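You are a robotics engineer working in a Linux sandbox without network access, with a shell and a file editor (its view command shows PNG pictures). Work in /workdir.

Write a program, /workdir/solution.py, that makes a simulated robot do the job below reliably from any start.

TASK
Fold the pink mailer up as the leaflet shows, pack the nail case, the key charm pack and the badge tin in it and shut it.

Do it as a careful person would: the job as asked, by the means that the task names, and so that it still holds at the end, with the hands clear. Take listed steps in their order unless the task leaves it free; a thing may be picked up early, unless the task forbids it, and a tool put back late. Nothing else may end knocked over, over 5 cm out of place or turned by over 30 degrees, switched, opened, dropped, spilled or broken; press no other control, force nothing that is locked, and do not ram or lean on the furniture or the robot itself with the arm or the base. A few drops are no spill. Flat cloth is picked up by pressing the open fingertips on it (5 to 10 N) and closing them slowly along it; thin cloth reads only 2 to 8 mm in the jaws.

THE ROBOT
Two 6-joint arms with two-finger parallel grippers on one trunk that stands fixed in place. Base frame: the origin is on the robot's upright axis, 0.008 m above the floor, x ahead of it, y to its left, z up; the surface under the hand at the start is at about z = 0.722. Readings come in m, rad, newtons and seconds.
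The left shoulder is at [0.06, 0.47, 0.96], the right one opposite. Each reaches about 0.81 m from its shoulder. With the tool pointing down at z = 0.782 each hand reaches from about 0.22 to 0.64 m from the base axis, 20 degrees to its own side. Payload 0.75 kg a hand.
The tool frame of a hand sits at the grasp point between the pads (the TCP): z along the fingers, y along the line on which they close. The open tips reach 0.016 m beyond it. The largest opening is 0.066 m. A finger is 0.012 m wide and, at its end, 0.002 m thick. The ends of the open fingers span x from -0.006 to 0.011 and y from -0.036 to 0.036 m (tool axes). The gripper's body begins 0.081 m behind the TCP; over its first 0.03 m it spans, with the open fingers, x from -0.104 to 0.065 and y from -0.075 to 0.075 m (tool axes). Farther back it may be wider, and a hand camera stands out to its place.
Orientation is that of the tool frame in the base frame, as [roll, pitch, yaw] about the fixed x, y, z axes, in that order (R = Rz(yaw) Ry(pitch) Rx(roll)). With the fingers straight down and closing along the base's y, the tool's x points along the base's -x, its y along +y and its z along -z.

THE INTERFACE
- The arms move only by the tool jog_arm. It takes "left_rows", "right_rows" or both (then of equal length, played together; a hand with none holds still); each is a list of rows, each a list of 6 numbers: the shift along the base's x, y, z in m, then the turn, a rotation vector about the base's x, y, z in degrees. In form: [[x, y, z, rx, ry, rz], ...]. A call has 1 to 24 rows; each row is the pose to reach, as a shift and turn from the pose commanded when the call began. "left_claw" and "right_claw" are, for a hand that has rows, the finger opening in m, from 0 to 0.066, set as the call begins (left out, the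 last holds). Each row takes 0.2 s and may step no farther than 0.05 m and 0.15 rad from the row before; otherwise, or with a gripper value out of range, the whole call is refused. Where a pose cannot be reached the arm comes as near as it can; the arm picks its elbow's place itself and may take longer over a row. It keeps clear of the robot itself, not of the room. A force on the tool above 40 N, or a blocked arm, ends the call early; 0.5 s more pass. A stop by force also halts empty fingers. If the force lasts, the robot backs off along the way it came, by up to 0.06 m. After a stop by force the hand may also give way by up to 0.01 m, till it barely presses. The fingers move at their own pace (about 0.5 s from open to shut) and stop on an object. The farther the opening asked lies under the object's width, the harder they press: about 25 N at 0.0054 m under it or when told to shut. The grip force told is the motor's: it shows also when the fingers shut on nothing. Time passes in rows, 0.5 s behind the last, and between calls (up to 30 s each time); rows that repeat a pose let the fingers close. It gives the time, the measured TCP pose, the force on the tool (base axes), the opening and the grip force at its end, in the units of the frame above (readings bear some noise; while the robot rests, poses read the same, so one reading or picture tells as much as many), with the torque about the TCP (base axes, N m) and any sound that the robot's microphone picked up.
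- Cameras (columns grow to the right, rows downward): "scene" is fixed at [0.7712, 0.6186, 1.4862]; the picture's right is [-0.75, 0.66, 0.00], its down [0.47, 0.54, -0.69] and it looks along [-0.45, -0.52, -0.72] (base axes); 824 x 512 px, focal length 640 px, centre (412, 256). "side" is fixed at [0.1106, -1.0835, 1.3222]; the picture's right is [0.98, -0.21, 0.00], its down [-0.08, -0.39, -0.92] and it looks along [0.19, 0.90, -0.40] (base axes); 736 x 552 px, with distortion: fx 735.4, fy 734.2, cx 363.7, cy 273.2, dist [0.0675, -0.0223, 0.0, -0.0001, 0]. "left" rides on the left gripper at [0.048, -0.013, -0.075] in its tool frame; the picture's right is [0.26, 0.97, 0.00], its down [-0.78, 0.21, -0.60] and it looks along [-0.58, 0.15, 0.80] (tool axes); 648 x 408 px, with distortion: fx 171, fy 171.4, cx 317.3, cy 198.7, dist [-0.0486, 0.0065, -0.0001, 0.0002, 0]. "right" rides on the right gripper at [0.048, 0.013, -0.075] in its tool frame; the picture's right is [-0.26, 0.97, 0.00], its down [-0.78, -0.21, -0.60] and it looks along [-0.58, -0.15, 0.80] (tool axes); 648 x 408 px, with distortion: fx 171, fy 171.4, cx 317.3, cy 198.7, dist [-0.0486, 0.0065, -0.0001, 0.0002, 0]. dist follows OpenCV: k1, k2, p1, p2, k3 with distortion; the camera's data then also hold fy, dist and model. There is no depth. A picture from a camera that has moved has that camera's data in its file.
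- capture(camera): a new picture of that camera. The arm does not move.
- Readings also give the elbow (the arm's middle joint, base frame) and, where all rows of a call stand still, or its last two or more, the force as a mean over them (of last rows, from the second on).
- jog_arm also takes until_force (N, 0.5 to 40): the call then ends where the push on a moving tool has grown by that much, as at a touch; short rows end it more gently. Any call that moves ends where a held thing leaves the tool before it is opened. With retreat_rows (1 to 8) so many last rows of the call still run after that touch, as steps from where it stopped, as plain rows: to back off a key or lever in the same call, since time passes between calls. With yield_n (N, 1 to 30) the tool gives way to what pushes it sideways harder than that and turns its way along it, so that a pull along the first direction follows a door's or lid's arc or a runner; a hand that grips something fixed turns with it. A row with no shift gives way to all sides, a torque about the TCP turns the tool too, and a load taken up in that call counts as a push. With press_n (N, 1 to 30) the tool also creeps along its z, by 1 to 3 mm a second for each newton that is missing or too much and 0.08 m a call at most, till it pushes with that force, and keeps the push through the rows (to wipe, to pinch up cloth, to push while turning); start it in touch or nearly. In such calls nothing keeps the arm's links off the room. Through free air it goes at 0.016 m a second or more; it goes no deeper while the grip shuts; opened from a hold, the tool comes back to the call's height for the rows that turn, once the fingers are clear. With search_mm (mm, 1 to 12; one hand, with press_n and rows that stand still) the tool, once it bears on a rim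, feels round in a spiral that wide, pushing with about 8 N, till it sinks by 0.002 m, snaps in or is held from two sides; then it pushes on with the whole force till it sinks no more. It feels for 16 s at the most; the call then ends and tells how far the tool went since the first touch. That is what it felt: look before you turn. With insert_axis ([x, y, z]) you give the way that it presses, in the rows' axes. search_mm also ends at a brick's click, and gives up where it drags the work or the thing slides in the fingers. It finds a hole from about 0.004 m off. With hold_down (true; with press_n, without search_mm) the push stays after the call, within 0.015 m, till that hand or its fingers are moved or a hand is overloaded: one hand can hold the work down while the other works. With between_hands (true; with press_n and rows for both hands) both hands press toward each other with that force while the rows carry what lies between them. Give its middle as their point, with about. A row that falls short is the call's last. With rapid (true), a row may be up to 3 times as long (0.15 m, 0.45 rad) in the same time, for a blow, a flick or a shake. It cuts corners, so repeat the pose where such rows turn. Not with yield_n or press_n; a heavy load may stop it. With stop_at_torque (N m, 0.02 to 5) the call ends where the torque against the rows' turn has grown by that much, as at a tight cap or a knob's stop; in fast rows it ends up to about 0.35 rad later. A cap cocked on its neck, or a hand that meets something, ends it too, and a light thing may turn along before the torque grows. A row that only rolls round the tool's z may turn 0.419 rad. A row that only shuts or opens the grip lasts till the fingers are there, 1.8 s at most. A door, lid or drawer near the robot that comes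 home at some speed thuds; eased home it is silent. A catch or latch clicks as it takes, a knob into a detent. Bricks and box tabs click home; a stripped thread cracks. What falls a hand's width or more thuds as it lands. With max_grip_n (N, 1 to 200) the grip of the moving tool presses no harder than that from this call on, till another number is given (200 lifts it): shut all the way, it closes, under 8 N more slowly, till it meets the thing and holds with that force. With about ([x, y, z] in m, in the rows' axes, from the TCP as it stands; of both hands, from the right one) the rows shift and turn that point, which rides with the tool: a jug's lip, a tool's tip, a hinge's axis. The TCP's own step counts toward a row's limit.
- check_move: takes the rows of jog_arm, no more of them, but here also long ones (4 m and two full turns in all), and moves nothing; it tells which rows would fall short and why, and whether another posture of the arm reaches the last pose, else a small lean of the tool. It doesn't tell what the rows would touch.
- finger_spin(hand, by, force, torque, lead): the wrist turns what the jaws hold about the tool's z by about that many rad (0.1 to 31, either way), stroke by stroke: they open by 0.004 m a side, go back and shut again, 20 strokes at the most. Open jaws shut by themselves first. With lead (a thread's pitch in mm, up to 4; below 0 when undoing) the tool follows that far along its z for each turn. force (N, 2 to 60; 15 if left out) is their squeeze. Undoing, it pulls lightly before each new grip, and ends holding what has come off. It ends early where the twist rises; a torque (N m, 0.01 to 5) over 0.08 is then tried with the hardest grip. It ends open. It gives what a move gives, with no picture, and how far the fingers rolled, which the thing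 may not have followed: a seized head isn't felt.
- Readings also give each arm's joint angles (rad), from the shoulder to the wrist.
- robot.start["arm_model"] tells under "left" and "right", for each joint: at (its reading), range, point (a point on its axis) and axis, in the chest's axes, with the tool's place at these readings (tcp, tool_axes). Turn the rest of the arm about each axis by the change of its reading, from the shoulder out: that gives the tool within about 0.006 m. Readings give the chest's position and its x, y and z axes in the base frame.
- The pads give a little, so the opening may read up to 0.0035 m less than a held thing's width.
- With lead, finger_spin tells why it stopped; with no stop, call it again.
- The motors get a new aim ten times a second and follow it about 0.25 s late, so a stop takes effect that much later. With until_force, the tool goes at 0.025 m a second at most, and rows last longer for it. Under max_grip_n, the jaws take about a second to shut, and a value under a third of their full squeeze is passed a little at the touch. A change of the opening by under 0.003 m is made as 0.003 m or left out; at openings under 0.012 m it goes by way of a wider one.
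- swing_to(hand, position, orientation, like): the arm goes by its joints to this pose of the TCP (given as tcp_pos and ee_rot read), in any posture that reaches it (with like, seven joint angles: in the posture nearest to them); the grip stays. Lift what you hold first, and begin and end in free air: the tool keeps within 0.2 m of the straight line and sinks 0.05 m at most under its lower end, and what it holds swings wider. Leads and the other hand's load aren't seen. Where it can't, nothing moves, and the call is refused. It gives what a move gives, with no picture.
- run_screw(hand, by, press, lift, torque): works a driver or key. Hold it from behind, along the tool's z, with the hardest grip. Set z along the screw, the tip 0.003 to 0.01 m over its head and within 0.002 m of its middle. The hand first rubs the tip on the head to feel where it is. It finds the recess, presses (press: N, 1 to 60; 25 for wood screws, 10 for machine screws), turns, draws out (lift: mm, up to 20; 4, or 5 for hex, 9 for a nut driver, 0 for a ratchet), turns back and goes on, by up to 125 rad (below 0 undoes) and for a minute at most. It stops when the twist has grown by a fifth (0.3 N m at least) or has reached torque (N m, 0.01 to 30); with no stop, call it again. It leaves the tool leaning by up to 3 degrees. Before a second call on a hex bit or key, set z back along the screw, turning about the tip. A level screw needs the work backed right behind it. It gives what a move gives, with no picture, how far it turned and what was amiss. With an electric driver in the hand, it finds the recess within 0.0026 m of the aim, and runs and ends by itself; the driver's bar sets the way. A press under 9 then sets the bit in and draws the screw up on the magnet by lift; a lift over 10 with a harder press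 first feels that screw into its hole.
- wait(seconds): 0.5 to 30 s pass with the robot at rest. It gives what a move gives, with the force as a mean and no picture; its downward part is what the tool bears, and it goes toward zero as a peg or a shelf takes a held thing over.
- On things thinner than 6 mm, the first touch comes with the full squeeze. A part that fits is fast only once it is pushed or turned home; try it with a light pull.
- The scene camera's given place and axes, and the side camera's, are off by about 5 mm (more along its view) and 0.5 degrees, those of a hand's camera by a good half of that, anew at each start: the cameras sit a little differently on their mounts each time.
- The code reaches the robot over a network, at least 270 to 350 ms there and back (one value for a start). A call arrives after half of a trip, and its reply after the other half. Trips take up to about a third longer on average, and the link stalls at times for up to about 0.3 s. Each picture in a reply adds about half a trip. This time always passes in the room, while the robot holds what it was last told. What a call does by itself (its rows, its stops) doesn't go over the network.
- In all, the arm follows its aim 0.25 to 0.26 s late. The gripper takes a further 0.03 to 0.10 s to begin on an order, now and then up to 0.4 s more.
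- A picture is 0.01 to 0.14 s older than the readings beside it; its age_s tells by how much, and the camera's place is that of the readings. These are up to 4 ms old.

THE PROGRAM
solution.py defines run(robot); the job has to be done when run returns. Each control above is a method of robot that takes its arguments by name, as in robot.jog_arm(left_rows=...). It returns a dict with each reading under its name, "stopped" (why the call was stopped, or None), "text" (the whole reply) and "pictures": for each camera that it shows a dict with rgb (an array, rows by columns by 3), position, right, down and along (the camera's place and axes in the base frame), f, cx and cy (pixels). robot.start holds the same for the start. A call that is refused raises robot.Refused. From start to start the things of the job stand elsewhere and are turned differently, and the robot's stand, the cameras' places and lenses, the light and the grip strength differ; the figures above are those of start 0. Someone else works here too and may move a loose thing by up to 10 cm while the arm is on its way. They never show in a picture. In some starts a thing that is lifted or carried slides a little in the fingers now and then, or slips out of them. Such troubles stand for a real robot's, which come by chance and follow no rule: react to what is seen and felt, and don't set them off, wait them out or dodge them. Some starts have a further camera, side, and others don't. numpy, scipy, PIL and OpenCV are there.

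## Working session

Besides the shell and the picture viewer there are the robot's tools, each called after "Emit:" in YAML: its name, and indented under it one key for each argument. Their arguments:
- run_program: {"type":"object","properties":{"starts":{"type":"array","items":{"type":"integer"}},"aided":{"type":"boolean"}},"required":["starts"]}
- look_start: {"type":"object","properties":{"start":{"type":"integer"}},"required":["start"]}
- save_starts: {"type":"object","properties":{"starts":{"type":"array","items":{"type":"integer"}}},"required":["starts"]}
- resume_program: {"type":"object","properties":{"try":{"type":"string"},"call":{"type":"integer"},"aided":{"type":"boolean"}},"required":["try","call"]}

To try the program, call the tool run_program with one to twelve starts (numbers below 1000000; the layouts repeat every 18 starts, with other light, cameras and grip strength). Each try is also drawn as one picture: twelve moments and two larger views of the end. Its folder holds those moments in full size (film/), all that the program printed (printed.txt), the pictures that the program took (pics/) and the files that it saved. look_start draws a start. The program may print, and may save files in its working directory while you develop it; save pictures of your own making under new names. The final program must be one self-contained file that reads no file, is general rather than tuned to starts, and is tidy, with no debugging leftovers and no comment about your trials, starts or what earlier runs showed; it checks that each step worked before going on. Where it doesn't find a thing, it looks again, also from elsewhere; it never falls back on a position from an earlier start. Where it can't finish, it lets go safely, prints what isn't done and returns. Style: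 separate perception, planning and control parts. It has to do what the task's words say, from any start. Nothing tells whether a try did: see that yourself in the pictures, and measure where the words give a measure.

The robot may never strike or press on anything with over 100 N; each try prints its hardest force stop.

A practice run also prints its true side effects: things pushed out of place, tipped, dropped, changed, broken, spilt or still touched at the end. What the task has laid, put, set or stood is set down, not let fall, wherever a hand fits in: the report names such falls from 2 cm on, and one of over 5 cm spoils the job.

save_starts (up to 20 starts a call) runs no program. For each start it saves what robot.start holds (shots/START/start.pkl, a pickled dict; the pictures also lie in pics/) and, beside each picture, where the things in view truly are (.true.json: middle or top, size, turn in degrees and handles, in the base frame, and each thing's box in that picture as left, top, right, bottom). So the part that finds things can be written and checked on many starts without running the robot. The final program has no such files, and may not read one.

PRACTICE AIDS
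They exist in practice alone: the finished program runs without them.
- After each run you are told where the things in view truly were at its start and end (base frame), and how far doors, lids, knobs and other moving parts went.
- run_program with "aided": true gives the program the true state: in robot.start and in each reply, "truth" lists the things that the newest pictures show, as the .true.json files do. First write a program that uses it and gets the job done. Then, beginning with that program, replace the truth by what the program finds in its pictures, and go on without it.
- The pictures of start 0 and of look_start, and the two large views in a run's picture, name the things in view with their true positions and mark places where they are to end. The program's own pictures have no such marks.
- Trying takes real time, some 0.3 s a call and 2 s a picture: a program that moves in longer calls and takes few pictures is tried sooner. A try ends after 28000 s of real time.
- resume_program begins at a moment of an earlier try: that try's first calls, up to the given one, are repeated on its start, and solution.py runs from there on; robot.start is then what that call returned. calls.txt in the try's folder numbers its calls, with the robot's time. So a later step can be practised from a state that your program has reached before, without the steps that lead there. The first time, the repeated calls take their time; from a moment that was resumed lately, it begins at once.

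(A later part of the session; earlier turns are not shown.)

View /workdir/view/leaf.png

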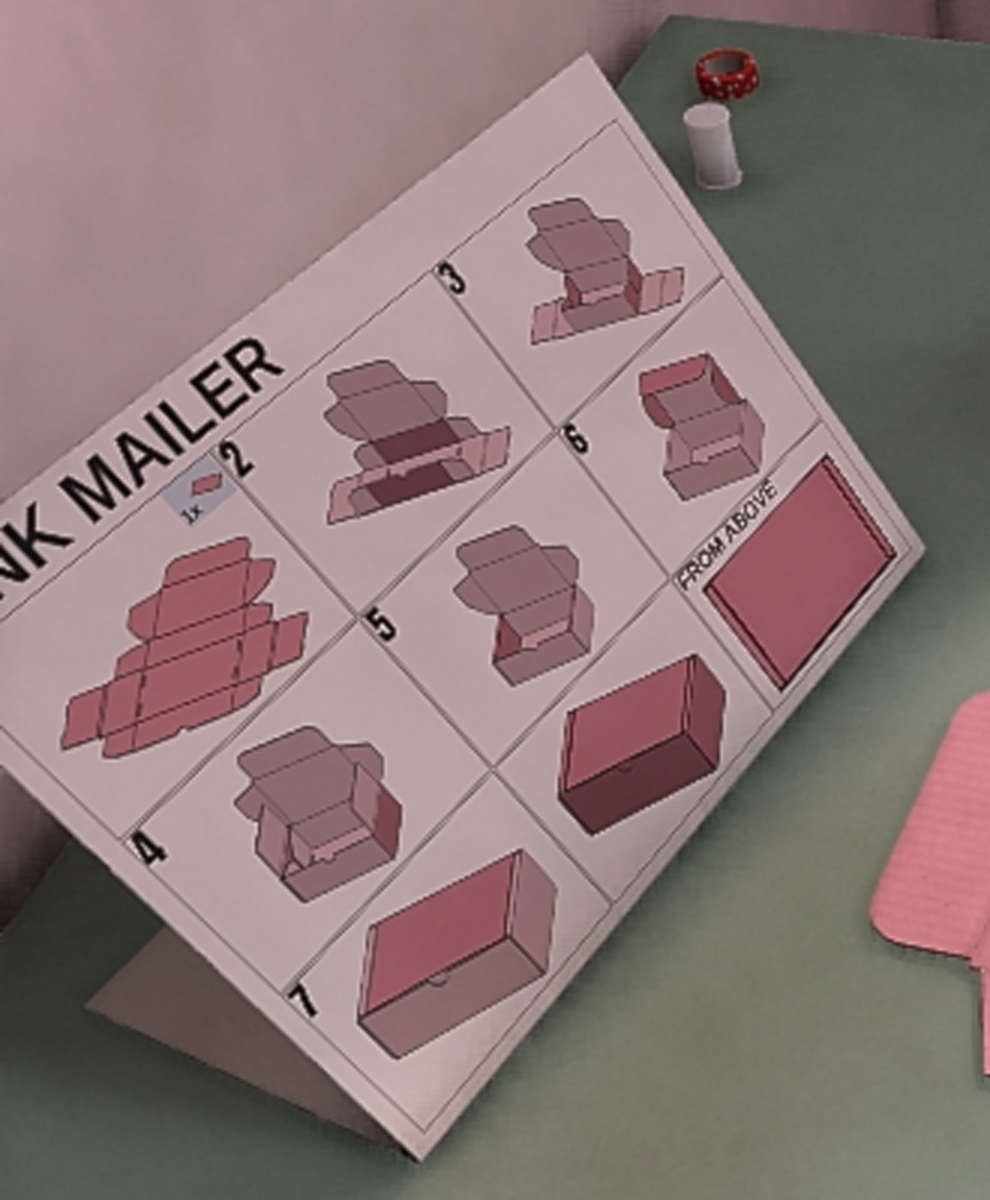

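```bash
cd /workdir && python3 - <<'E'
import json,glob,numpy as np
A={}
for s in range(18):
    T={}
    for f in glob.glob(f'/workdir/shots/{s}/pics/*.true.json'):
        for t in json.load(open(f))['things']: T[t['name']]=t
    m=T['pink mailer'];c=np.array(m['centre'])
    if 'pink mailer lid' not in T: print(s,list(T)); continue
    l=np.array(T['pink mailer lid']['centre'])-c
    a=np.arctan2(l[1],l[0])
    R=np.array([[np.cos(a),np.sin(a),0],[-np.sin(a),np.cos(a),0],[0,0,1]])
    for n,t in T.items():
        if 'pivot' in t:
            A.setdefault(n,[]).append(np.r_[R@(np.array(t['centre'])-c),R@(np.array(t['pivot'])-c),R@np.array(t['axis'])/1000,R@(np.array(t.get('handles',[c])[0])-c),np.array(t['shut_open'])/1000,t['now']/1000])
        elif n not in A: A[n]=[]
np.set_printoptions(precision=1,suppress=True,linewidth=200)
for n,v in A.items():
    print(n.ljust(32),len(v),np.mean(v,0)*1000 if v else '')
E
cat > dev/geo.py <<'E'
import json,glob,pickle,numpy as np,cv2
def truth(s):
    T={}
    for f in glob.glob(f'/workdir/shots/{s}/pics/*.true.json'):
        for t in json.load(open(f))['things']: T[t['name']]=t
    return T
def start(s): return pickle.load(open(f'/workdir/shots/{s}/start.pkl','rb'))
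def project(c,P):
    d=P-np.array(c['position'])
    x=d@np.array(c['right']);y=d@np.array(c['down']);z=d@np.array(c['along'])
    x=x/z;y=y/z
    if c.get('dist') is not None:
        k1,k2,p1,p2,k3=c['dist'];r=x*x+y*y
        g=1+k1*r+k2*r*r+k3*r**3
        x,y=x*g+2*p1*x*y+p2*(r+2*x*x),y*g+p1*(r+2*y*y)+2*p2*x*y
    return np.stack([c['f']*x+c['cx'],c.get('fy',c['f'])*y+c['cy']],-1)
def rect(c,ctr,a,z,res=0.0005,u=(-0.16,0.32),v=(-0.26,0.26)):
    U,V=np.meshgrid(np.arange(u[1],u[0],-res),np.arange(v[1],v[0],-res),indexing='ij')
    P=np.stack([ctr[0]+U*np.cos(a)-V*np.sin(a),ctr[1]+U*np.sin(a)+V*np.cos(a),U*0+z],-1)
    m=project(c,P).astype(np.float32)
    return cv2.remap(c['rgb'],m[...,0]-.5,m[...,1]-.5,cv2.INTER_CUBIC)
E
python3 - <<'E'
import sys;sys.path.insert(0,'/workdir/dev')
from geo import *
s=8
T=truth(s);d=start(s);c=np.array(T['pink mailer']['centre']);l=np.array(T['pink mailer lid']['centre'])-c
im=rect(d['pictures']['scene'],c,np.arctan2(l[1],l[0]),c[2]+.0015)
cv2.imwrite('/workdir/view/r.png',im[...,::-1])
E
```

```text
1 ['pink mailer', 'nail case', 'pink mailer inside', 'key charm pack', 'badge tin', 'pink mailer right inner wall', 'pink mailer right wall top', 'pink mailer left outer wall', 'pink mailer left front ear', 'pink mailer right outer wall', 'pink mailer left wall top', 'pink mailer right back ear', 'pink mailer left inner wall', 'pink mailer front wall', 'pink mailer left back ear', 'pink mailer right front ear']
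4 ['pink mailer', 'nail case', 'pink mailer inside', 'key charm pack', 'badge tin', 'pink mailer left front ear', 'pink mailer front wall', 'pink mailer left outer wall', 'pink mailer left wall top', 'pink mailer left inner wall', 'pink mailer left back ear', 'pink mailer back wall', 'pink mailer right front ear', 'pink mailer right outer wall', 'pink mailer right back ear', 'pink mailer right wall top']
5 ['pink mailer', 'nail case', 'pink mailer inside', 'key charm pack', 'badge tin', 'pink mailer left outer wall', 'pink mailer left wall top', 'pink mailer left front ear', 'pink mailer left inner wall', 'pink mailer left back ear', 'pink mailer front wall', 'pink mailer back wall', 'pink mailer right inner wall', 'pink mailer right wall top', 'pink mailer right outer wall', 'pink mailer left lid wing']
8 ['pink mailer', 'nail case', 'pink mailer inside', 'key charm pack', 'badge tin', 'pink mailer right inner wall', 'pink mailer right wall top', 'pink mailer right outer wall', 'pink mailer front wall', 'pink mailer right front ear', 'pink mailer left front ear', 'pink mailer left outer wall', 'pink mailer right back ear', 'pink mailer left wall top', 'pink mailer back wall', 'pink mailer left back ear']
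11 ['pink mailer', 'nail case', 'pink mailer inside', 'key charm pack', 'badge tin', 'pink mailer left outer wall', 'pink mailer left wall top', 'pink mailer left back ear', 'pink mailer left front ear', 'pink mailer left inner wall', 'pink mailer back wall', 'pink mailer right inner wall', 'pink mailer front wall', 'pink mailer right wall top', 'pink mailer right back ear', 'pink mailer left lid wing']
12 ['pink mailer', 'nail case', 'pink mailer inside', 'key charm pack', 'badge tin', 'pink mailer right inner wall', 'pink mailer right wall top', 'pink mailer back wall', 'pink mailer left outer wall', 'pink mailer right outer wall', 'pink mailer right front ear', 'pink mailer left back ear', 'pink mailer front wall', 'pink mailer left wall top', 'pink mailer left front ear', 'pink mailer left inner wall']
pink mailer                      0 
nail case                        0 
pink mailer inside               0 
key charm pack                   0 
badge tin                        0 
pink mailer right wall top       5 [   0.1 -165.     0.     0.1 -161.4    0.    -1.    -0.     0.     0.     0.     0.    90.     0.     0. ]
pink mailer right outer wall     6 [   0.2 -130.1    0.     0.1  -98.6    0.    -1.    -0.     0.     0.     0.     0.    90.     0.     0. ]
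pink mailer right inner wall     4 [   0.1 -199.4    0.     0.3 -168.4    0.    -1.    -0.     0.     0.1 -222.4    0.    90.     0.     0. ]
pink mailer right front ear      4 [ -89.2 -121.5    0.   -91.2  -94.9    0.    -1.    -0.     0.   -85.3 -141.8    0.    90.     0.     0. ]
pink mailer right back ear       9 [  89.2 -121.3    0.    91.4  -95.     0.    -1.    -0.     0.    85.3 -141.9    0.    90.     0.     0. ]
pink mailer left lid wing        10 [180.2 110.5   0.  177.9  86.8   0.    1.   -0.    0.  192.4 133.    0.   90.    0.    0. ]
pink mailer lid                  12 [179.7  -0.    0.  122.   -0.    0.   -0.   -1.    0.    0.    0.    0.   90.    0.    0. ]
pink mailer left back ear        10 [ 89.4 121.3   0.   91.4  95.    0.    1.   -0.    0.   85.3 142.    0.   90.    0.    0. ]
pink mailer back wall            11 [90.6 -0.1  0.  59.  -0.1  0.  -0.  -1.   0.   0.   0.   0.  90.   0.   0. ]
pink mailer front wall           11 [-90.3   0.1   0.  -59.2   0.1   0.    0.    1.    0.    0.    0.    0.   90.    0.    0. ]
pink mailer right lid wing       7 [ 180.5 -110.2    0.   177.9  -86.8    0.    -1.    -0.     0.   192.3 -132.9    0.    90.     0.     0. ]
pink mailer left outer wall      11 [  0.  130.    0.    0.1  98.3   0.    1.   -0.    0.    0.    0.    0.   90.    0.    0. ]
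pink mailer left wall top        10 [  0.2 164.9   0.    0.2 161.4   0.    1.   -0.    0.    0.    0.    0.   90.    0.    0. ]
pink mailer left inner wall      8 [  0.2 199.    0.    0.3 168.3   0.    1.   -0.    0.    0.1 222.5   0.   90.    0.    0. ]
pink mailer left front ear       9 [-89.1 121.2   0.  -91.3  94.9   0.    1.   -0.    0.  -85.2 142.    0.   90.    0.    0. ]
pink mailer tuck flap            5 [264.8  -0.3   0.  236.4  -0.2   0.   -0.   -1.    0.  284.8   0.1   0.   90.    0.    0. ]Traceback (most recent call last):
  File "<stdin>", line 4, in <module>
KeyError: 'pink mailer lid'
```

View /workdir/view/r.png

```text
The path /workdir/view/r.png does not exist. Please provide a valid path.
```

```bash
cd /workdir && cat >> dev/geo.py <<'E'
LOC={'right wall top':(0,-165),'right outer wall':(0,-130),'right inner wall':(0,-199.2),'right front ear':(-89.2,-121.3),'right back ear':(89.2,-121.3),'left lid wing':(180.3,110.4),'right lid wing':(180.3,-110.4),'lid':(179.7,0),'left back ear':(89.2,121.3),'left front ear':(-89.2,121.3),'back wall':(90.5,0),'front wall':(-90.4,0),'left outer wall':(0,130),'left wall top':(0,165),'left inner wall':(0,199.2),'tuck flap':(264.8,0)}
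def flatpose(T):
    A=[(0,0)];B=[T['pink mailer']['centre'][:2]]
    for n,p in LOC.items():
        if 'pink mailer '+n in T: A.append(p);B.append(T['pink mailer '+n]['centre'][:2])
    A=np.array(A)/1000;B=np.array(B)
    a=A@[1,1j];b=B@[1,1j]
    r=np.sum((b-b.mean())*np.conj(a-a.mean()));r/=abs(r)
    c=b.mean()-r*a.mean()
    return np.array([c.real,c.imag,np.mean(T['pink mailer']['foot_top_z'])]),np.angle(r)
E
python3 - <<'E'
import sys;sys.path.insert(0,'/workdir/dev')
from geo import *
s=8
T=truth(s);d=start(s);c,a=flatpose(T)
im=rect(d['pictures']['scene'],c,a,c[2]+.0015)
cv2.imwrite('/workdir/view/r.png',im[...,::-1])
for s in range(18):
    c,a=flatpose(truth(s));d=start(s);print(s,c.round(3),np.degrees(a).round(1),d['left_tcp_pos'],d['right_tcp_pos'],d['chest position'], d['pictures']['side']['position'])
E
```

```text
0 [0.271 0.04  0.724] 27.1 [0.3773, 0.1796, 1.0094] [0.3398, -0.098, 0.9714] [0.0, -0.0, 0.9601] [ 0.1106 -1.0835  1.3222]
1 [0.37  0.096 0.736] -17.1 [0.3639, 0.2069, 1.0346] [0.327, -0.1352, 1.0238] [-0.0001, -0.0001, 0.9601] [0.3171 1.1428 1.3907]
2 [ 0.249 -0.12   0.728] -14.9 [0.2886, -0.0227, 0.9543] [0.354, -0.3838, 0.9924] [0.0, -0.0001, 0.96] [0.1713 1.0654 1.2194]
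3 [ 0.429 -0.     0.732] 11.3 [0.4083, 0.0892, 0.9562] [0.3247, -0.1408, 1.0313] [0.0001, -0.0, 0.9601] [-0.0174  0.7725  1.2723]
4 [ 0.324 -0.076  0.732] -15.7 [0.2889, -0.0039, 0.9349] [0.3286, -0.3838, 1.0526] [-0.0002, -0.0, 0.96] [0.1164 0.6756 1.0643]
5 [ 0.304 -0.131  0.728] 1.4 [0.2886, -0.0228, 0.9295] [0.3341, -0.3313, 0.9882] [-0.0, -0.0003, 0.9601] [0.125  0.7744 1.0766]
6 [0.29  0.016 0.74 ] 10.3 [0.3266, 0.1359, 0.9983] [0.3179, -0.1565, 1.0664] [-0.0, 0.0, 0.9599] [ 0.3708 -0.881   1.2199]
7 [ 0.271 -0.224  0.736] -4.9 [0.2876, -0.0337, 0.9385] [0.3349, -0.379, 1.0671] [0.0002, 0.0001, 0.9601] [ 0.2771 -0.9492  1.2363]
8 [0.322 0.01  0.738] 2.4 [0.2848, 0.0537, 1.0557] [0.3121, -0.1682, 1.0518] [-0.0001, 0.0002, 0.96] [0.0859 1.4487 1.4609]
9 [0.353 0.04  0.738] -38.8 [0.3226, 0.1451, 1.0481] [0.3815, -0.1719, 0.9679] [0.0001, -0.0, 0.9599] [ 0.1172 -0.8519  1.1452]
10 [ 0.393 -0.059  0.74 ] 66.2 [0.3509, 0.0455, 0.98] [0.4492, -0.3074, 1.0059] [0.0002, -0.0, 0.96] [ 0.2661 -1.0074  1.2529]
11 [ 0.329 -0.038  0.726] -2.0 [0.3499, 0.0572, 1.0195] [0.4041, -0.2888, 1.0312] [-0.0, -0.0001, 0.9601] [ 0.0063 -1.2186  1.3187]
12 [0.333 0.034 0.724] 17.9 [0.3424, 0.091, 1.0082] [0.3622, -0.2087, 0.9978] [0.0, -0.0001, 0.9598] [0.3349 1.6506 1.1482]
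13 [ 0.331 -0.068  0.73 ] -27.1 [0.3526, 0.0303, 0.9888] [0.4269, -0.3539, 1.0547] [0.0002, -0.0001, 0.96] [0.3213 0.7469 1.2559]
14 [ 0.346 -0.045  0.74 ] 77.1 [0.3506, 0.0508, 0.993] [0.4695, -0.3323, 0.999] [-0.0, 0.0001, 0.9601] [ 0.1462 -0.8047  1.1306]
15 [ 0.375 -0.093  0.724] -35.2 [0.3524, 0.0377, 1.0257] [0.4338, -0.3788, 0.9675] [-0.0001, -0.0001, 0.96] [0.2582 1.0389 1.3528]
16 [ 0.391 -0.03   0.736] 63.2 [0.4029, 0.1106, 0.9625] [0.4033, -0.2749, 1.0422] [0.0, -0.0, 0.9599] [0.1835 0.9488 1.1845]
17 [0.44  0.213 0.734] 80.9 [0.3612, 0.3053, 1.0483] [0.2867, -0.0453, 1.0535] [-0.0001, 0.0, 0.9601] [0.2766 1.0224 1.0677]
```

View /workdir/view/r.png

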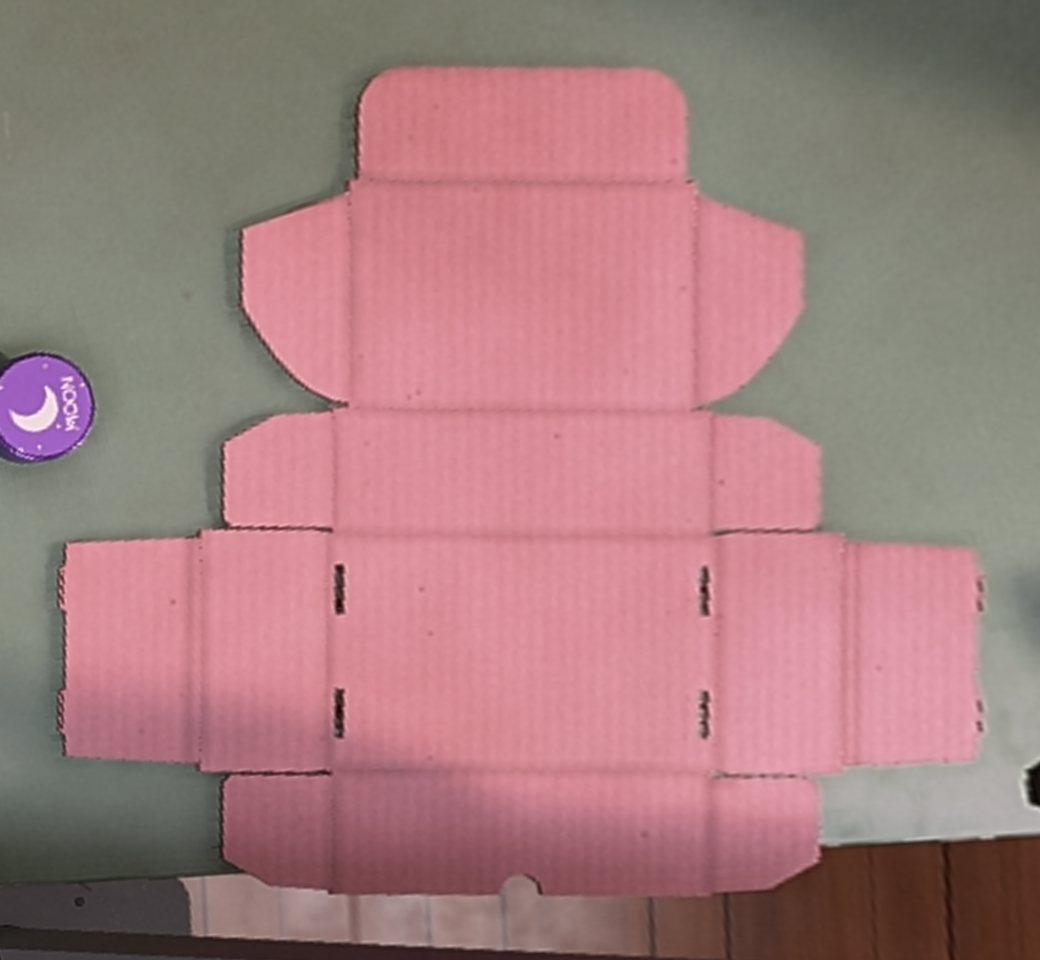

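```bash
cd /workdir && cat > solution.py <<'E'
import time, numpy as np, pickle
from scipy.spatial.transform import Rotation as Rot
def run(robot):
    s=robot.start
    print([k for k in s]); print([a for a in dir(robot) if not a.startswith('_')])
    t=time.time()
    r=robot.jog_arm(left_rows=[[0,0.02*i,0,0,0,0] for i in range(1,6)],right_rows=[[0,0,-0.02*i,0,0,0] for i in range(1,6)],right_claw=0.0)
    print(time.time()-t, list(r), list(r['pictures'])); print(r['text'])
    t=time.time()
    r=robot.capture(camera='side'); print(time.time()-t, list(r), list(r['pictures'])); print(r['text'])
    t=time.time()
    r=robot.wait(seconds=1); print(time.time()-t, list(r)); print(r['text'])
    r=robot.check_move(right_rows=[[0.1,0,0,0,0,0],[0.5,0,0,0,0,0]]); print(list(r)); print(r['text'])
    r=robot.check_move(right_rows=[[-0.03*i,0,-0.1,0,0,0] for i in range(1,10)]); print(r['text'])
    t=time.time()
    r=robot.jog_arm(right_rows=[[0,-0.04*i,0.02*i,0,0,0] for i in range(1,14)]);print(time.time()-t);print(r['text'])
    r=robot.capture(camera='side')
    r=robot.jog_arm(right_rows=[[0,0,0,0,0,-7.5*i] for i in range(1,13)]);print(r['text'])
    r=robot.capture(camera='side')
    r=robot.jog_arm(right_rows=[[0,0,0,0,0,0] for i in range(1,3)],right_claw=0.066);print(r['text'])
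    r=robot.capture(camera='side')
E
```

```text
(no output)
```

Emit:
run_program:
  starts: [0]
  aided: true

```text
start 0: the program ran to its end; ended at 15 s after 11 calls; force stops 0; side effects: none; picture: runs/002_start0/film.png
truly, at the start (base frame, m): pink mailer middle [0.271, 0.04, 0.724], turned -63.0 degrees; nail case middle [0.503, -0.114, 0.731], turned -155.0 degrees; pink mailer inside top [0.275, 0.042, 0.725], turned -63.0 degrees; key charm pack middle [0.49, -0.238, 0.731], turned 40.0 degrees; badge tin middle [0.25, 0.39, 0.731], turned -46.0 degrees; pink mailer right wall top middle [0.346, -0.107, 0.724], turned to 0.0 degrees (shut 90.0, open 0.0); pink mailer right outer wall middle [0.33, -0.076, 0.724], turned to -0.0 degrees (shut 90.0, open 0.0); pink mailer right inner wall middle [0.362, -0.138, 0.724], turned to 0.0 degrees (shut 90.0, open 0.0); pink mailer right front ear middle [0.247, -0.109, 0.724], turned to -0.0 degrees (shut 90.0, open 0.0); pink mailer right back ear middle [0.406, -0.028, 0.724], turned to 0.0 degrees (shut 90.0, open 0.0); pink mailer left lid wing middle [0.381, 0.22, 0.724], turned to 0.0 degrees (shut 90.0, open 0.0); pink mailer lid middle [0.431, 0.121, 0.724], turned to -0.0 degrees (shut 90.0, open 0.0); pink mailer left back ear middle [0.295, 0.188, 0.724], turned to 0.0 degrees (shut 90.0, open 0.0); pink mailer back wall middle [0.352, 0.081, 0.724], turned to -0.0 degrees (shut 90.0, open 0.0); pink mailer front wall middle [0.191, -0.001, 0.724], turned to 0.0 degrees (shut 90.0, open 0.0); pink mailer right lid wing middle [0.482, 0.023, 0.724], turned to 0.0 degrees (shut 90.0, open 0.0)
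truly, at the end (base frame, m): pink mailer middle [0.271, 0.04, 0.724], turned -63.0 degrees; nail case middle [0.503, -0.114, 0.731], turned -155.0 degrees; pink mailer inside top [0.275, 0.042, 0.725], turned -63.0 degrees; key charm pack middle [0.49, -0.238, 0.731], turned 40.0 degrees; badge tin middle [0.25, 0.39, 0.731], turned -46.0 degrees; pink mailer left lid wing middle [0.381, 0.22, 0.724], turned to 0.0 degrees (shut 90.0, open 0.0); pink mailer left back ear middle [0.295, 0.188, 0.724], turned to 0.0 degrees (shut 90.0, open 0.0); pink mailer lid middle [0.431, 0.121, 0.724], turned to -0.0 degrees (shut 90.0, open 0.0); pink mailer tuck flap middle [0.507, 0.16, 0.724], turned to -0.0 degrees (shut 90.0, open 0.0); pink mailer back wall middle [0.352, 0.081, 0.724], turned to -0.0 degrees (shut 90.0, open 0.0); pink mailer left wall top middle [0.196, 0.187, 0.724], turned to 0.0 degrees (shut 90.0, open 0.0); pink mailer left inner wall middle [0.181, 0.217, 0.724], turned to 0.0 degrees (shut 90.0, open 0.0); pink mailer left outer wall middle [0.212, 0.156, 0.724], turned to -0.0 degrees (shut 90.0, open 0.0); pink mailer right lid wing middle [0.482, 0.023, 0.724], turned to 0.0 degrees (shut 90.0, open 0.0); pink mailer left front ear middle [0.137, 0.107, 0.724], turned to -0.0 degrees (shut 90.0, open 0.0); pink mailer right back ear middle [0.406, -0.028, 0.724], turned to 0.0 degrees (shut 90.0, open 0.0)
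truly, parts that move: pink mailer right wall top turns from 90 (shut) to 0 (open) degrees: 0 at the start, 0 to 0 on the way, 0 at the end; pink mailer right outer wall turns from 90 (shut) to 0 (open) degrees: -0 at the start, -0 to -0 on the way, -0 at the end; pink mailer right inner wall turns from 90 (shut) to 0 (open) degrees: 0 at the start, 0 to 0 on the way, 0 at the end; pink mailer right front ear turns from 90 (shut) to 0 (open) degrees: -0 at the start, -0 to -0 on the way, -0 at the end; pink mailer right back ear turns from 90 (shut) to 0 (open) degrees: 0 at the start, 0 to 0 on the way, 0 at the end; pink mailer left lid wing turns from 90 (shut) to 0 (open) degrees: 0 at the start, 0 to 0 on the way, 0 at the end; pink mailer lid turns from 90 (shut) to 0 (open) degrees: -0 at the start, -0 to -0 on the way, -0 at the end; pink mailer left back ear turns from 90 (shut) to 0 (open) degrees: 0 at the start, 0 to 0 on the way, 0 at the end
ould meet the robot's body; short by 0.015 m and 0.0 rad; no clear posture reaches the last pose from here)
2.354574203491211
time_s: 8.5
left_tcp_pos: [0.3783, 0.2767, 1.0047]
left_ee_rot: [3.124, -0.03, 3.14]
left_ft_force: [13.7, -9.8, 3.4]
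left_torque: [0.26, 0.31, -0.03]
left_grip_width: 0.066
left_finger_force: 0.1
left_joint angles: [0.545, 0.08, 0.0, 1.658, 0.002, 1.438, 0.541]
left_elbow: [0.131, 0.427, 1.2541]
right_tcp_pos: [0.3386, -0.6149, 1.1366]
right_ee_rot: [3.129, -0.002, -3.14]
right_ft_force: [-11.5, 5.7, -11.8]
right_torque: [-0.06, -0.3, -0.04]
right_grip_width: 0.0
right_finger_force: 19.4
right_joint angles: [-0.485, -0.117, 0.0, 1.447, 0.009, 1.82, -0.485]
right_elbow: [0.081, -0.4812, 1.2649]
right joints allow a turn about the tool's z of: [3.491, -2.443]
chest position: [0.0, -0.0, 0.9601]
chest axes: [[1.0, 0.0, 0.0], [0.0, 1.0, 0.0], [0.0, 0.0, 1.0]]
time_s: 12.5
left_tcp_pos: [0.3783, 0.2768, 1.0047]
left_ee_rot: [3.124, -0.03, 3.14]
left_ft_force: [14.3, -9.5, 3.8]
left_torque: [0.26, 0.28, -0.01]
left_grip_width: 0.066
left_finger_force: 0.1
left_joint angles: [0.545, 0.08, 0.0, 1.658, 0.002, 1.438, 0.541]
left_elbow: [0.131, 0.427, 1.2541]
right_tcp_pos: [0.3404, -0.6175, 1.1379]
right_ee_rot: [-3.138, 0.002, 1.574]
right_ft_force: [-7.9, 2.8, -7.3]
right_torque: [-0.02, -0.25, 0.04]
right_grip_width: 0.0
right_finger_force: 18.9
right_joint angles: [-0.483, -0.11, 0.0, 1.436, -0.002, 1.819, 1.082]
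right_elbow: [0.0831, -0.482, 1.2649]
right joints allow a turn about the tool's z of: [1.92, -4.014]
chest position: [0.0, -0.0, 0.9601]
chest axes: [[1.0, 0.0, 0.0], [0.0, 1.0, 0.0], [0.0, 0.0, 1.0]]
time_s: 14.7
left_tcp_pos: [0.3783, 0.2768, 1.0047]
left_ee_rot: [3.124, -0.03, 3.14]
left_ft_force: [12.9, -9.0, 4.2]
left_mean force: [13.67, -9.15, 4.01]
left_torque: [0.32, 0.34, -0.02]
left_grip_width: 0.066
left_finger_force: 0.1
left_joint angles: [0.545, 0.08, 0.0, 1.658, 0.002, 1.438, 0.541]
left_elbow: [0.131, 0.427, 1.2541]
right_tcp_pos: [0.3404, -0.6176, 1.1379]
right_ee_rot: [-3.138, 0.002, 1.571]
right_ft_force: [-8.4, 4.1, -6.3]
right_mean force: [-8.02, 4.04, -6.56]
right_torque: [0.0, -0.17, 0.01]
right_grip_width: 0.0656
right_finger_force: 0.0
right_joint angles: [-0.483, -0.11, 0.0, 1.436, -0.002, 1.819, 1.087]
right_elbow: [0.0831, -0.482, 1.2649]
right joints allow a turn about the tool's z of: [1.92, -4.014]
chest position: [0.0, -0.0, 0.9601]
chest axes: [[1.0, 0.0, 0.0], [0.0, 1.0, 0.0], [0.0, 0.0, 1.0]]
```

```bash
cd /workdir && ls -R runs/002_start0 | head -70; head -c 5000 runs/002_start0/printed.txt; cat runs/002_start0/calls.txt | cut -c1-200
```

```text
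runs/002_start0:
calls.txt
film
film.png
pics
printed.txt
solution.py

runs/002_start0/film:
00_0s.png
01_0s.png
02_5s.png
03_5s.png
04_5s.png
05_5s.png
06_12s.png
07_12s.png
08_12s.png
09_12s.png
10_15s.png
11_15s.png

runs/002_start0/pics:
000_left.json
000_left.png
000_right.json
000_right.png
000_scene.json
000_scene.png
000_side.json
000_side.png
002_side.json
002_side.png
008_side.json
008_side.png
011_side.json
011_side.png
013_side.json
013_side.png
['stopped', 'text', 'time_s', 'left_tcp_pos', 'left_ee_rot', 'left_ft_force', 'left_torque', 'left_grip_width', 'left_finger_force', 'left_joint angles', 'left_elbow', 'right_tcp_pos', 'right_ee_rot', 'right_ft_force', 'right_torque', 'right_grip_width', 'right_finger_force', 'right_joint angles', 'right_elbow', 'chest position', 'chest axes', 'truth', 'pictures', 'arm_model']
['Refused', 'start']
1.18212890625 ['stopped', 'text', 'time_s', 'left_tcp_pos', 'left_ee_rot', 'left_ft_force', 'left_torque', 'left_grip_width', 'left_finger_force', 'left_joint angles', 'left_elbow', 'right_tcp_pos', 'right_ee_rot', 'right_ft_force', 'right_torque', 'right_grip_width', 'right_finger_force', 'right_joint angles', 'right_elbow', "left joints allow a turn about the tool's z of", "right joints allow a turn about the tool's z of", 'chest position', 'chest axes', 'truth', 'pictures'] []
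time_s: 1.8
left_tcp_pos: [0.3784, 0.2761, 1.0049]
left_ee_rot: [3.124, -0.03, 3.138]
left_ft_force: [13.7, -8.6, 2.5]
left_torque: [0.27, 0.35, 0.0]
left_grip_width: 0.066
left_finger_force: 0.0
left_joint angles: [0.546, 0.082, 0.0, 1.656, 0.002, 1.44, 0.543]
left_elbow: [0.1318, 0.4259, 1.2539]
right_tcp_pos: [0.3411, -0.0972, 0.8828]
right_ee_rot: [3.14, 0.002, 3.14]
right_ft_force: [1.8, 3.2, 6.0]
right_torque: [-0.28, 0.19, -0.03]
right_grip_width: 0.0
right_finger_force: 19.7
right_joint angles: [0.925, 0.475, 0.0, 1.497, 0.0, 1.168, 0.925]
right_elbow: [0.1739, -0.3179, 1.2001]
left joints allow a turn about the tool's z of: [3.491, -2.443]
right joints allow a turn about the tool's z of: [2.094, -3.84]
chest position: [0.0, -0.0, 0.9601]
chest axes: [[1.0, 0.0, 0.0], [0.0, 1.0, 0.0], [0.0, 0.0, 1.0]]
1.1179001331329346 ['stopped', 'text', 'taken', 'truth', 'pictures'] ['side']
taken
1.1861708164215088 ['stopped', 'text', 'time_s', 'left_tcp_pos', 'left_ee_rot', 'left_ft_force', 'left_mean force', 'left_torque', 'left_grip_width', 'left_finger_force', 'left_joint angles', 'left_elbow', 'right_tcp_pos', 'right_ee_rot', 'right_ft_force', 'right_mean force', 'right_torque', 'right_grip_width', 'right_finger_force', 'right_joint angles', 'right_elbow', 'chest position', 'chest axes', 'truth', 'pictures']
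time_s: 4.1
left_tcp_pos: [0.3783, 0.2767, 1.0047]
left_ee_rot: [3.124, -0.03, 3.138]
left_ft_force: [14.7, -9.2, 4.3]
left_mean force: [13.87, -9.3, 3.78]
left_torque: [0.35, 0.3, -0.01]
left_grip_width: 0.066
left_finger_force: 0.1
left_joint angles: [0.546, 0.08, 0.0, 1.658, 0.002, 1.438, 0.541]
left_elbow: [0.131, 0.427, 1.2541]
right_tcp_pos: [0.3412, -0.097, 0.8823]
right_ee_rot: [3.138, 0.004, 3.14]
right_ft_force: [1.7, 3.5, 6.1]
right_mean force: [2.58, 3.52, 6.24]
right_torque: [-0.25, 0.23, 0.02]
right_grip_width: 0.0
right_finger_force: 19.5
right_joint angles: [0.925, 0.475, 0.0, 1.497, 0.0, 1.164, 0.925]
right_elbow: [0.175, -0.318, 1.1991]
chest position: [0.0, -0.0, 0.9601]
chest axes: [[1.0, 0.0, 0.0], [0.0, 1.0, 0.0], [0.0, 0.0, 1.0]]
['stopped', 'text', 'right hand would fall short', 'truth', 'pictures']
right hand would fall short: row 2 (row 2: the arm is stretched; short by 0.318 m and 0.0 rad; no clear posture reaches the last pose from here)
right hand would fall short: row 5, 6, 7, 8, 9 (row 5: the arm would meet the robot's body; short by 0.015 m and 0.0 rad; no clear posture reaches the last pose from here)
2.354574203491211
time_s: 8.5
left_tcp_pos: [0.3783, 0.2767, 1.0047]
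left_ee_rot: [3.124, -0.03, 3.14]
left_ft_force: [13.7, -9.8, 3.4]
left_torque: [0.26, 0.31, -0.03]
left_grip_width: 0.066
left_finger_force: 0.1
left_joint angles: [0.545, 0.08, 0.0, 1.658, 0.002, 1.438, 0.541]
left_elbow: [0.131, 0.427, 1.2541]
right_tcp_pos: [0.3386, -0.6149, 1.1366]
right_ee_rot: [3.129, -0.002, -3.14]
right_ft_force: [-11.5, 5.7, -11.8]
right_torque: [-0.06, -0.3, -0.04]
right_grip_width: 0.0
right_finger_force: 19.4
right_joint angles: [-0.485, -0.117, 0.0, 1.447, 0.009, 1.82, -0.485]
right_elbow: [0.081, -0.4812, 1.2649]
right joints allow a turn about the tool's z of: [3.491, -2.443]
chest position: [0.0, -0.0, 0.9601]
chest axes: [[1.0, 0.0, 0.0], [0.0, 1.0, 0.0], [0.0, 0.0, 1.0]]
time_s: 12.5
left_tcp_pos: [0.3783, 0.2768, 1.0047]
left_ee_rot: [3.124, -0.03, 3.14]
left_ft_force: [14.3, -9.5, 3.8]
left_torque: [0.26, 0.28, -0.01]
left_grip_width: 0.066
left_finger_force: 0.1
left_joint angles: [0.545, 0.08, 0.0, 1.658, 0.002, 1.438, 0.541]
left_elbow: [0.131, 0.427, 1.2541]
right_tcp_pos: [0.3404, -0.6175, 1.1379]
right_ee_rot: [-3.138, 0.002, 1.574]
right_ft_force: [-7.9, 2.8, -7.3]
right_torque: [-0.02, -0.25, 0.04]
right_grip_width: 0.0
right_finger_force: 18.9
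right_joint angles: [-0.483, -0.11, 0.0, 1.436, -0.002, 1.819, 1.082]
right_elbow: [0.0831, -0.482, 1.2649]
right joints allow a turn about the tool's z of: [1.92, -4.014]
chest position: [0.0, -0.0, 0.9601]
chest axes: [[1.0, 0.0, 0.0], [0.0, 1.0, 0.0], [0.0, 0.0, 1.0]]
time_s: 14.7
left_tcp_pos: [0.3783, 0.2768, 1.0047]
left_ee_rot: [3.124, -0.03, 3.1 1.8 s jog_arm
2 2.1 s capture
3 4.1 s wait
4 4.5 s check_move
5 5.0 s check_move
6 8.5 s jog_arm
7 8.9 s capture
8 12.5 s jog_arm
9 12.9 s capture
10 14.7 s jog_arm
11 15.1 s capture
```

View /workdir/runs/002_start0/film.png

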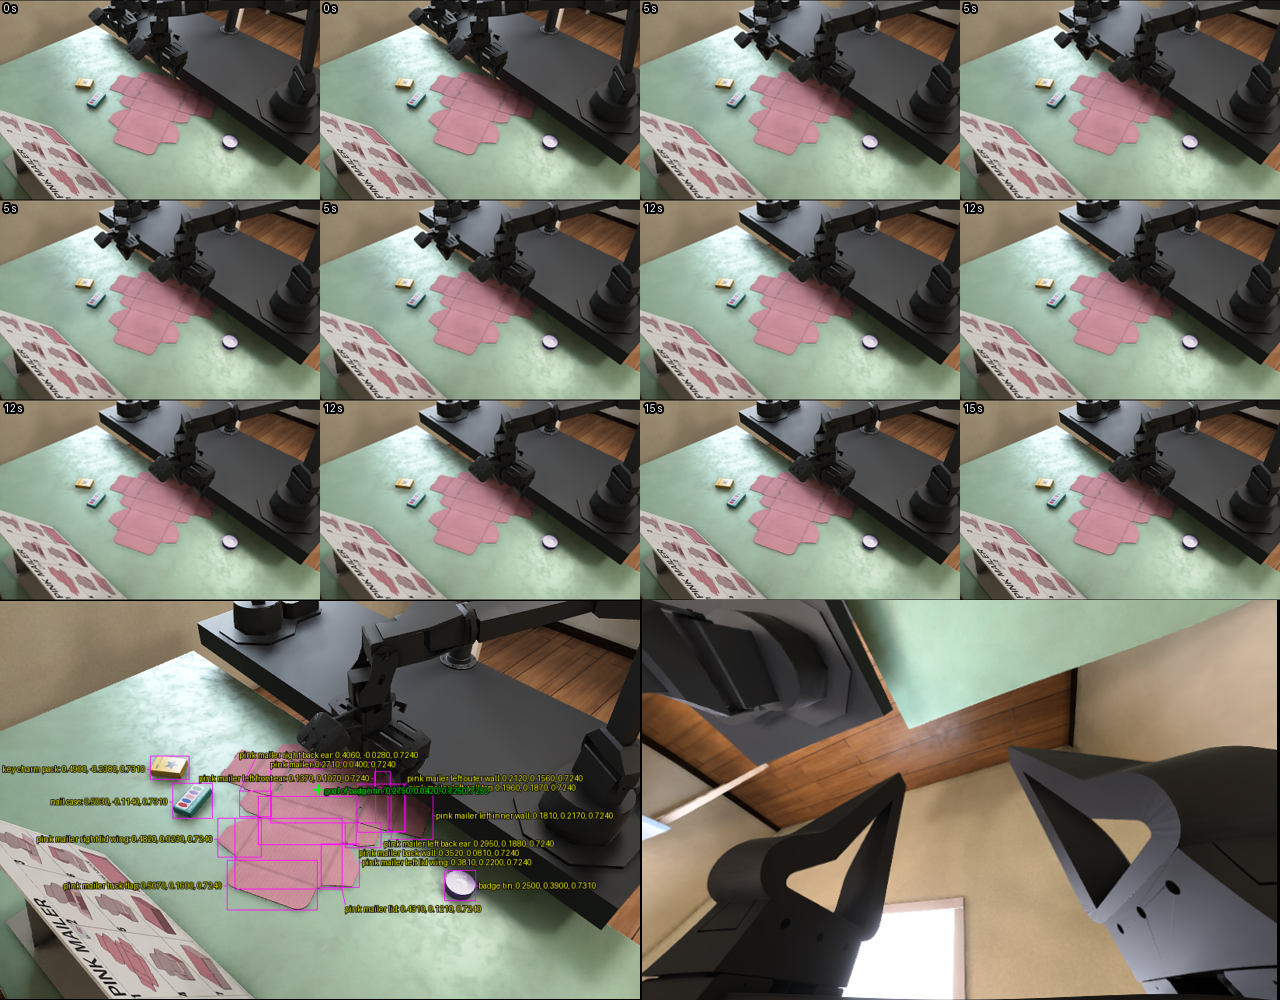

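```bash
cd /workdir && python3 -c "
import cv2,numpy as np
ims=[cv2.imread(f'runs/002_start0/pics/{n}_side.png') for n in ['002','008','011','013']]
cv2.imwrite('view/a.png',np.vstack([np.hstack(ims[:2]),np.hstack(ims[2:])]))"
```

```text
(no output)
```

View /workdir/view/a.png

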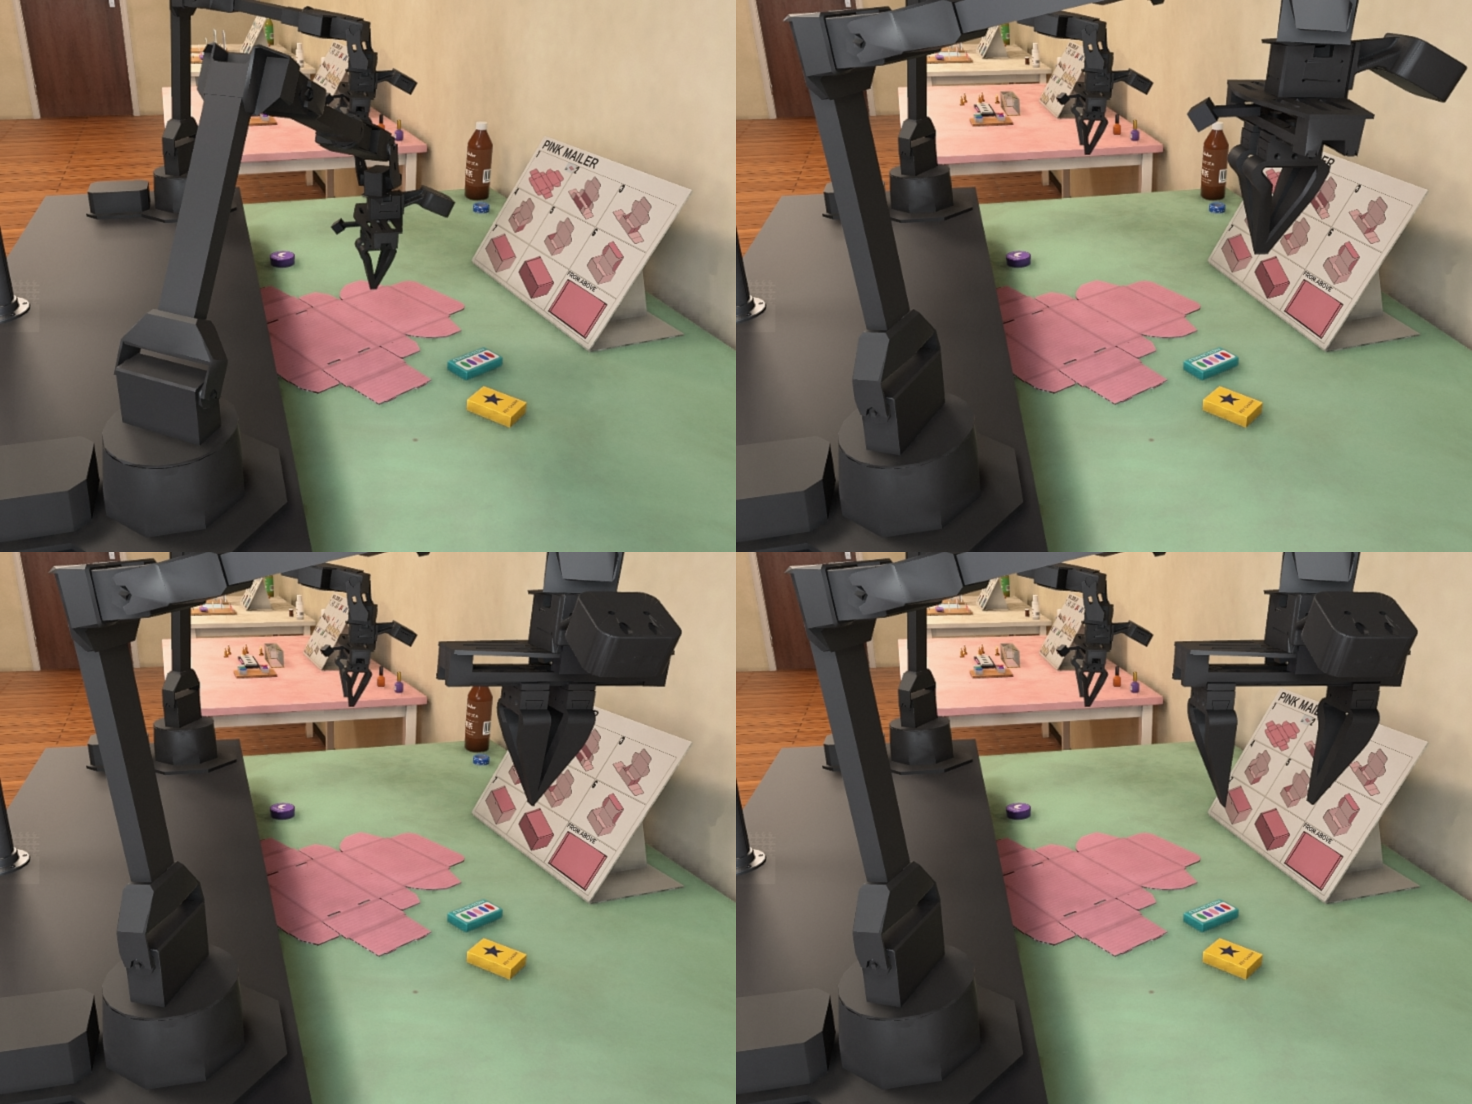

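```bash
cd /workdir && cat > dev/lib0.py <<'E'
import time, pickle, numpy as np, cv2
from scipy.spatial.transform import Rotation as Rot, Slerp
np.set_printoptions(precision=4,suppress=True,linewidth=170)
DOWN=np.diag([-1.,1,-1])
def Rz(d): return Rot.from_euler('z',d,degrees=True).as_matrix()
def Rx(d): return Rot.from_euler('x',d,degrees=True).as_matrix()
def Ry(d): return Rot.from_euler('y',d,degrees=True).as_matrix()
TIP=0.016
class Rig:
    def __init__(s,robot):
        s.robot=robot; s.r=robot.start; s.log=[]
        s.cmd={}
        for h in ('left','right'):
            p,R=s.meas(h)
            s.cmd[h]=(p+[0,0,0.005],DOWN.copy() if s.r['time_s']==0 else R)
        s.rec(s.r)
    def meas(s,h):
        return np.array(s.r[h+'_tcp_pos']),Rot.from_euler('xyz',s.r[h+'_ee_rot']).as_matrix()
    def tip(s,h):
        p,R=s.meas(h); return p+R[:,2]*TIP
    def rec(s,r,**k):
        s.log.append(dict(r=r,cmd=dict(s.cmd),**k))
    def save(s): pickle.dump(s.log,open('log.pkl','wb'))
    def cap(s,c):
        r=s.robot.capture(camera=c); s.rec(r,last={k:v for k,v in s.r.items() if k!='pictures'}); return r
    def move(s,left=None,right=None,v=0.15,w=0.6,lc=None,rc=None,hold=0,**kw):
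        """paths: lists of (tip position, R)"""
        paths={h:p for h,p in (('left',left),('right',right)) if p is not None}
        paths={h:([p] if isinstance(p,tuple) else p) for h,p in paths.items()}
        n=max(len(p) for p in paths.values())
        seq={h:[] for h in paths}
        cur={h:(s.cmd[h][0]+s.cmd[h][1][:,2]*TIP,s.cmd[h][1]) for h in paths}
        for i in range(n):
            tg={h:paths[h][min(i,len(paths[h])-1)] for h in paths}
            m=1
            for h in paths:
                m=max(m,np.linalg.norm(tg[h][0]-cur[h][0])/(v*.2),Rot.from_matrix(tg[h][1]@cur[h][1].T).magnitude()/(w*.2))
            m=int(np.ceil(m-1e-6))
            for h in paths:
                rv=Rot.from_matrix(tg[h][1]@cur[h][1].T).as_rotvec()
                for k in range(1,m+1):
                    R=Rot.from_rotvec(rv*k/m).as_matrix()@cur[h][1]
                    seq[h].append((cur[h][0]+(np.array(tg[h][0])-cur[h][0])*k/m-R[:,2]*TIP,R))
                cur[h]=(np.array(tg[h][0]),tg[h][1])
        for h in paths: seq[h]+= [seq[h][-1]]*hold
        N=len(next(iter(seq.values())))
        for a in range(0,N,24):
            args=dict(kw)
            for h in paths:
                p0,R0=s.cmd[h]
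                args[h+'_rows']=[list(map(float,np.r_[p-p0,Rot.from_matrix(R@R0.T).as_rotvec(degrees=True)])) for p,R in seq[h][a:a+24]]
            if lc is not None: args['left_claw']=lc
            if rc is not None: args['right_claw']=rc
            s.r=s.robot.jog_arm(**args)
            for h in paths: s.cmd[h]=seq[h][a:a+24][-1]
            s.rec(s.r,seq={h:seq[h][a:a+24] for h in paths})
            if s.r['stopped']: print('STOPPED',s.r['stopped'])
            extra=[l for l in s.r['text'].split('\n') if not l.startswith(('time_s','left_','right_','chest','left joints','right joints'))]
            if extra: print('NOTE',len(s.log)-1,extra)
        return s.r
LOC={'right wall top':(0,-165),'right outer wall':(0,-130),'right inner wall':(0,-199.2),'right front ear':(-89.2,-121.3),'right back ear':(89.2,-121.3),'left lid wing':(180.3,110.4),'right lid wing':(180.3,-110.4),'lid':(179.7,0),'left back ear':(89.2,121.3),'left front ear':(-89.2,121.3),'back wall':(90.5,0),'front wall':(-90.4,0),'left outer wall':(0,130),'left wall top':(0,165),'left inner wall':(0,199.2),'tuck flap':(264.8,0)}
def things(r):
    t=r['truth']
    if isinstance(t,dict): t=t.get('things',t)
    return {x['name']:x for x in t}
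def angles(r):
    T=things(r)
    m=T.get('pink mailer',{})
    return f"{m.get('centre')} y{m.get('yaw',0)+90} t{m.get('tilt')} "+' '.join(''.join(w[0] for w in n.split()[2:])+f"={t['now']:.0f}" for n,t in sorted(T.items()) if 'now' in t and abs(t['now'])>0.5)
class Frame:
    def __init__(s,r):
        m=things(r)['pink mailer']; s.a=m['yaw']+90; s.R=Rz(s.a); s.c=np.r_[m['centre'][:2],m['foot_top_z'][0]]
    def __call__(s,u,v,z,R=DOWN): return (s.c+s.R@np.array([u,v,z])/1000,s.R@R)
    def inv(s,p): return (s.R.T@(p-s.c)*1000).round(1)
E
cat > dev/e1.py <<'E'
def run(robot):
    g=Rig(robot); F=Frame(robot.start)
    rng=np.random.default_rng(1)
    try:
        for h,o,sg in (('left','right',1),('right','left',-1)):
            g.move(**{o:(np.array([0.33,-sg*0.42,1.0]),DOWN)})
            for i in range(22):
                R=Rx(rng.uniform(-50,10)*sg)@Ry(rng.uniform(-15,25))@Rz(rng.uniform(-100,30)*sg)@DOWN
                if i<3: R=DOWN
                p=F(rng.uniform(20,120),rng.uniform(-40,160)*sg,rng.uniform(60,150))[0]
                g.move(**{h:(p,R)},hold=2,**{h[0]+'c':[0.066,0.0][i%2]})
                g.cap(h)
                if i%4==0: g.cap('scene')
            g.move(**{h:(np.array([0.33,sg*0.2,1.0]),DOWN)})
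    finally: g.save()
E
cat dev/lib0.py dev/e1.py > solution.py
```

```text
(no output)
```

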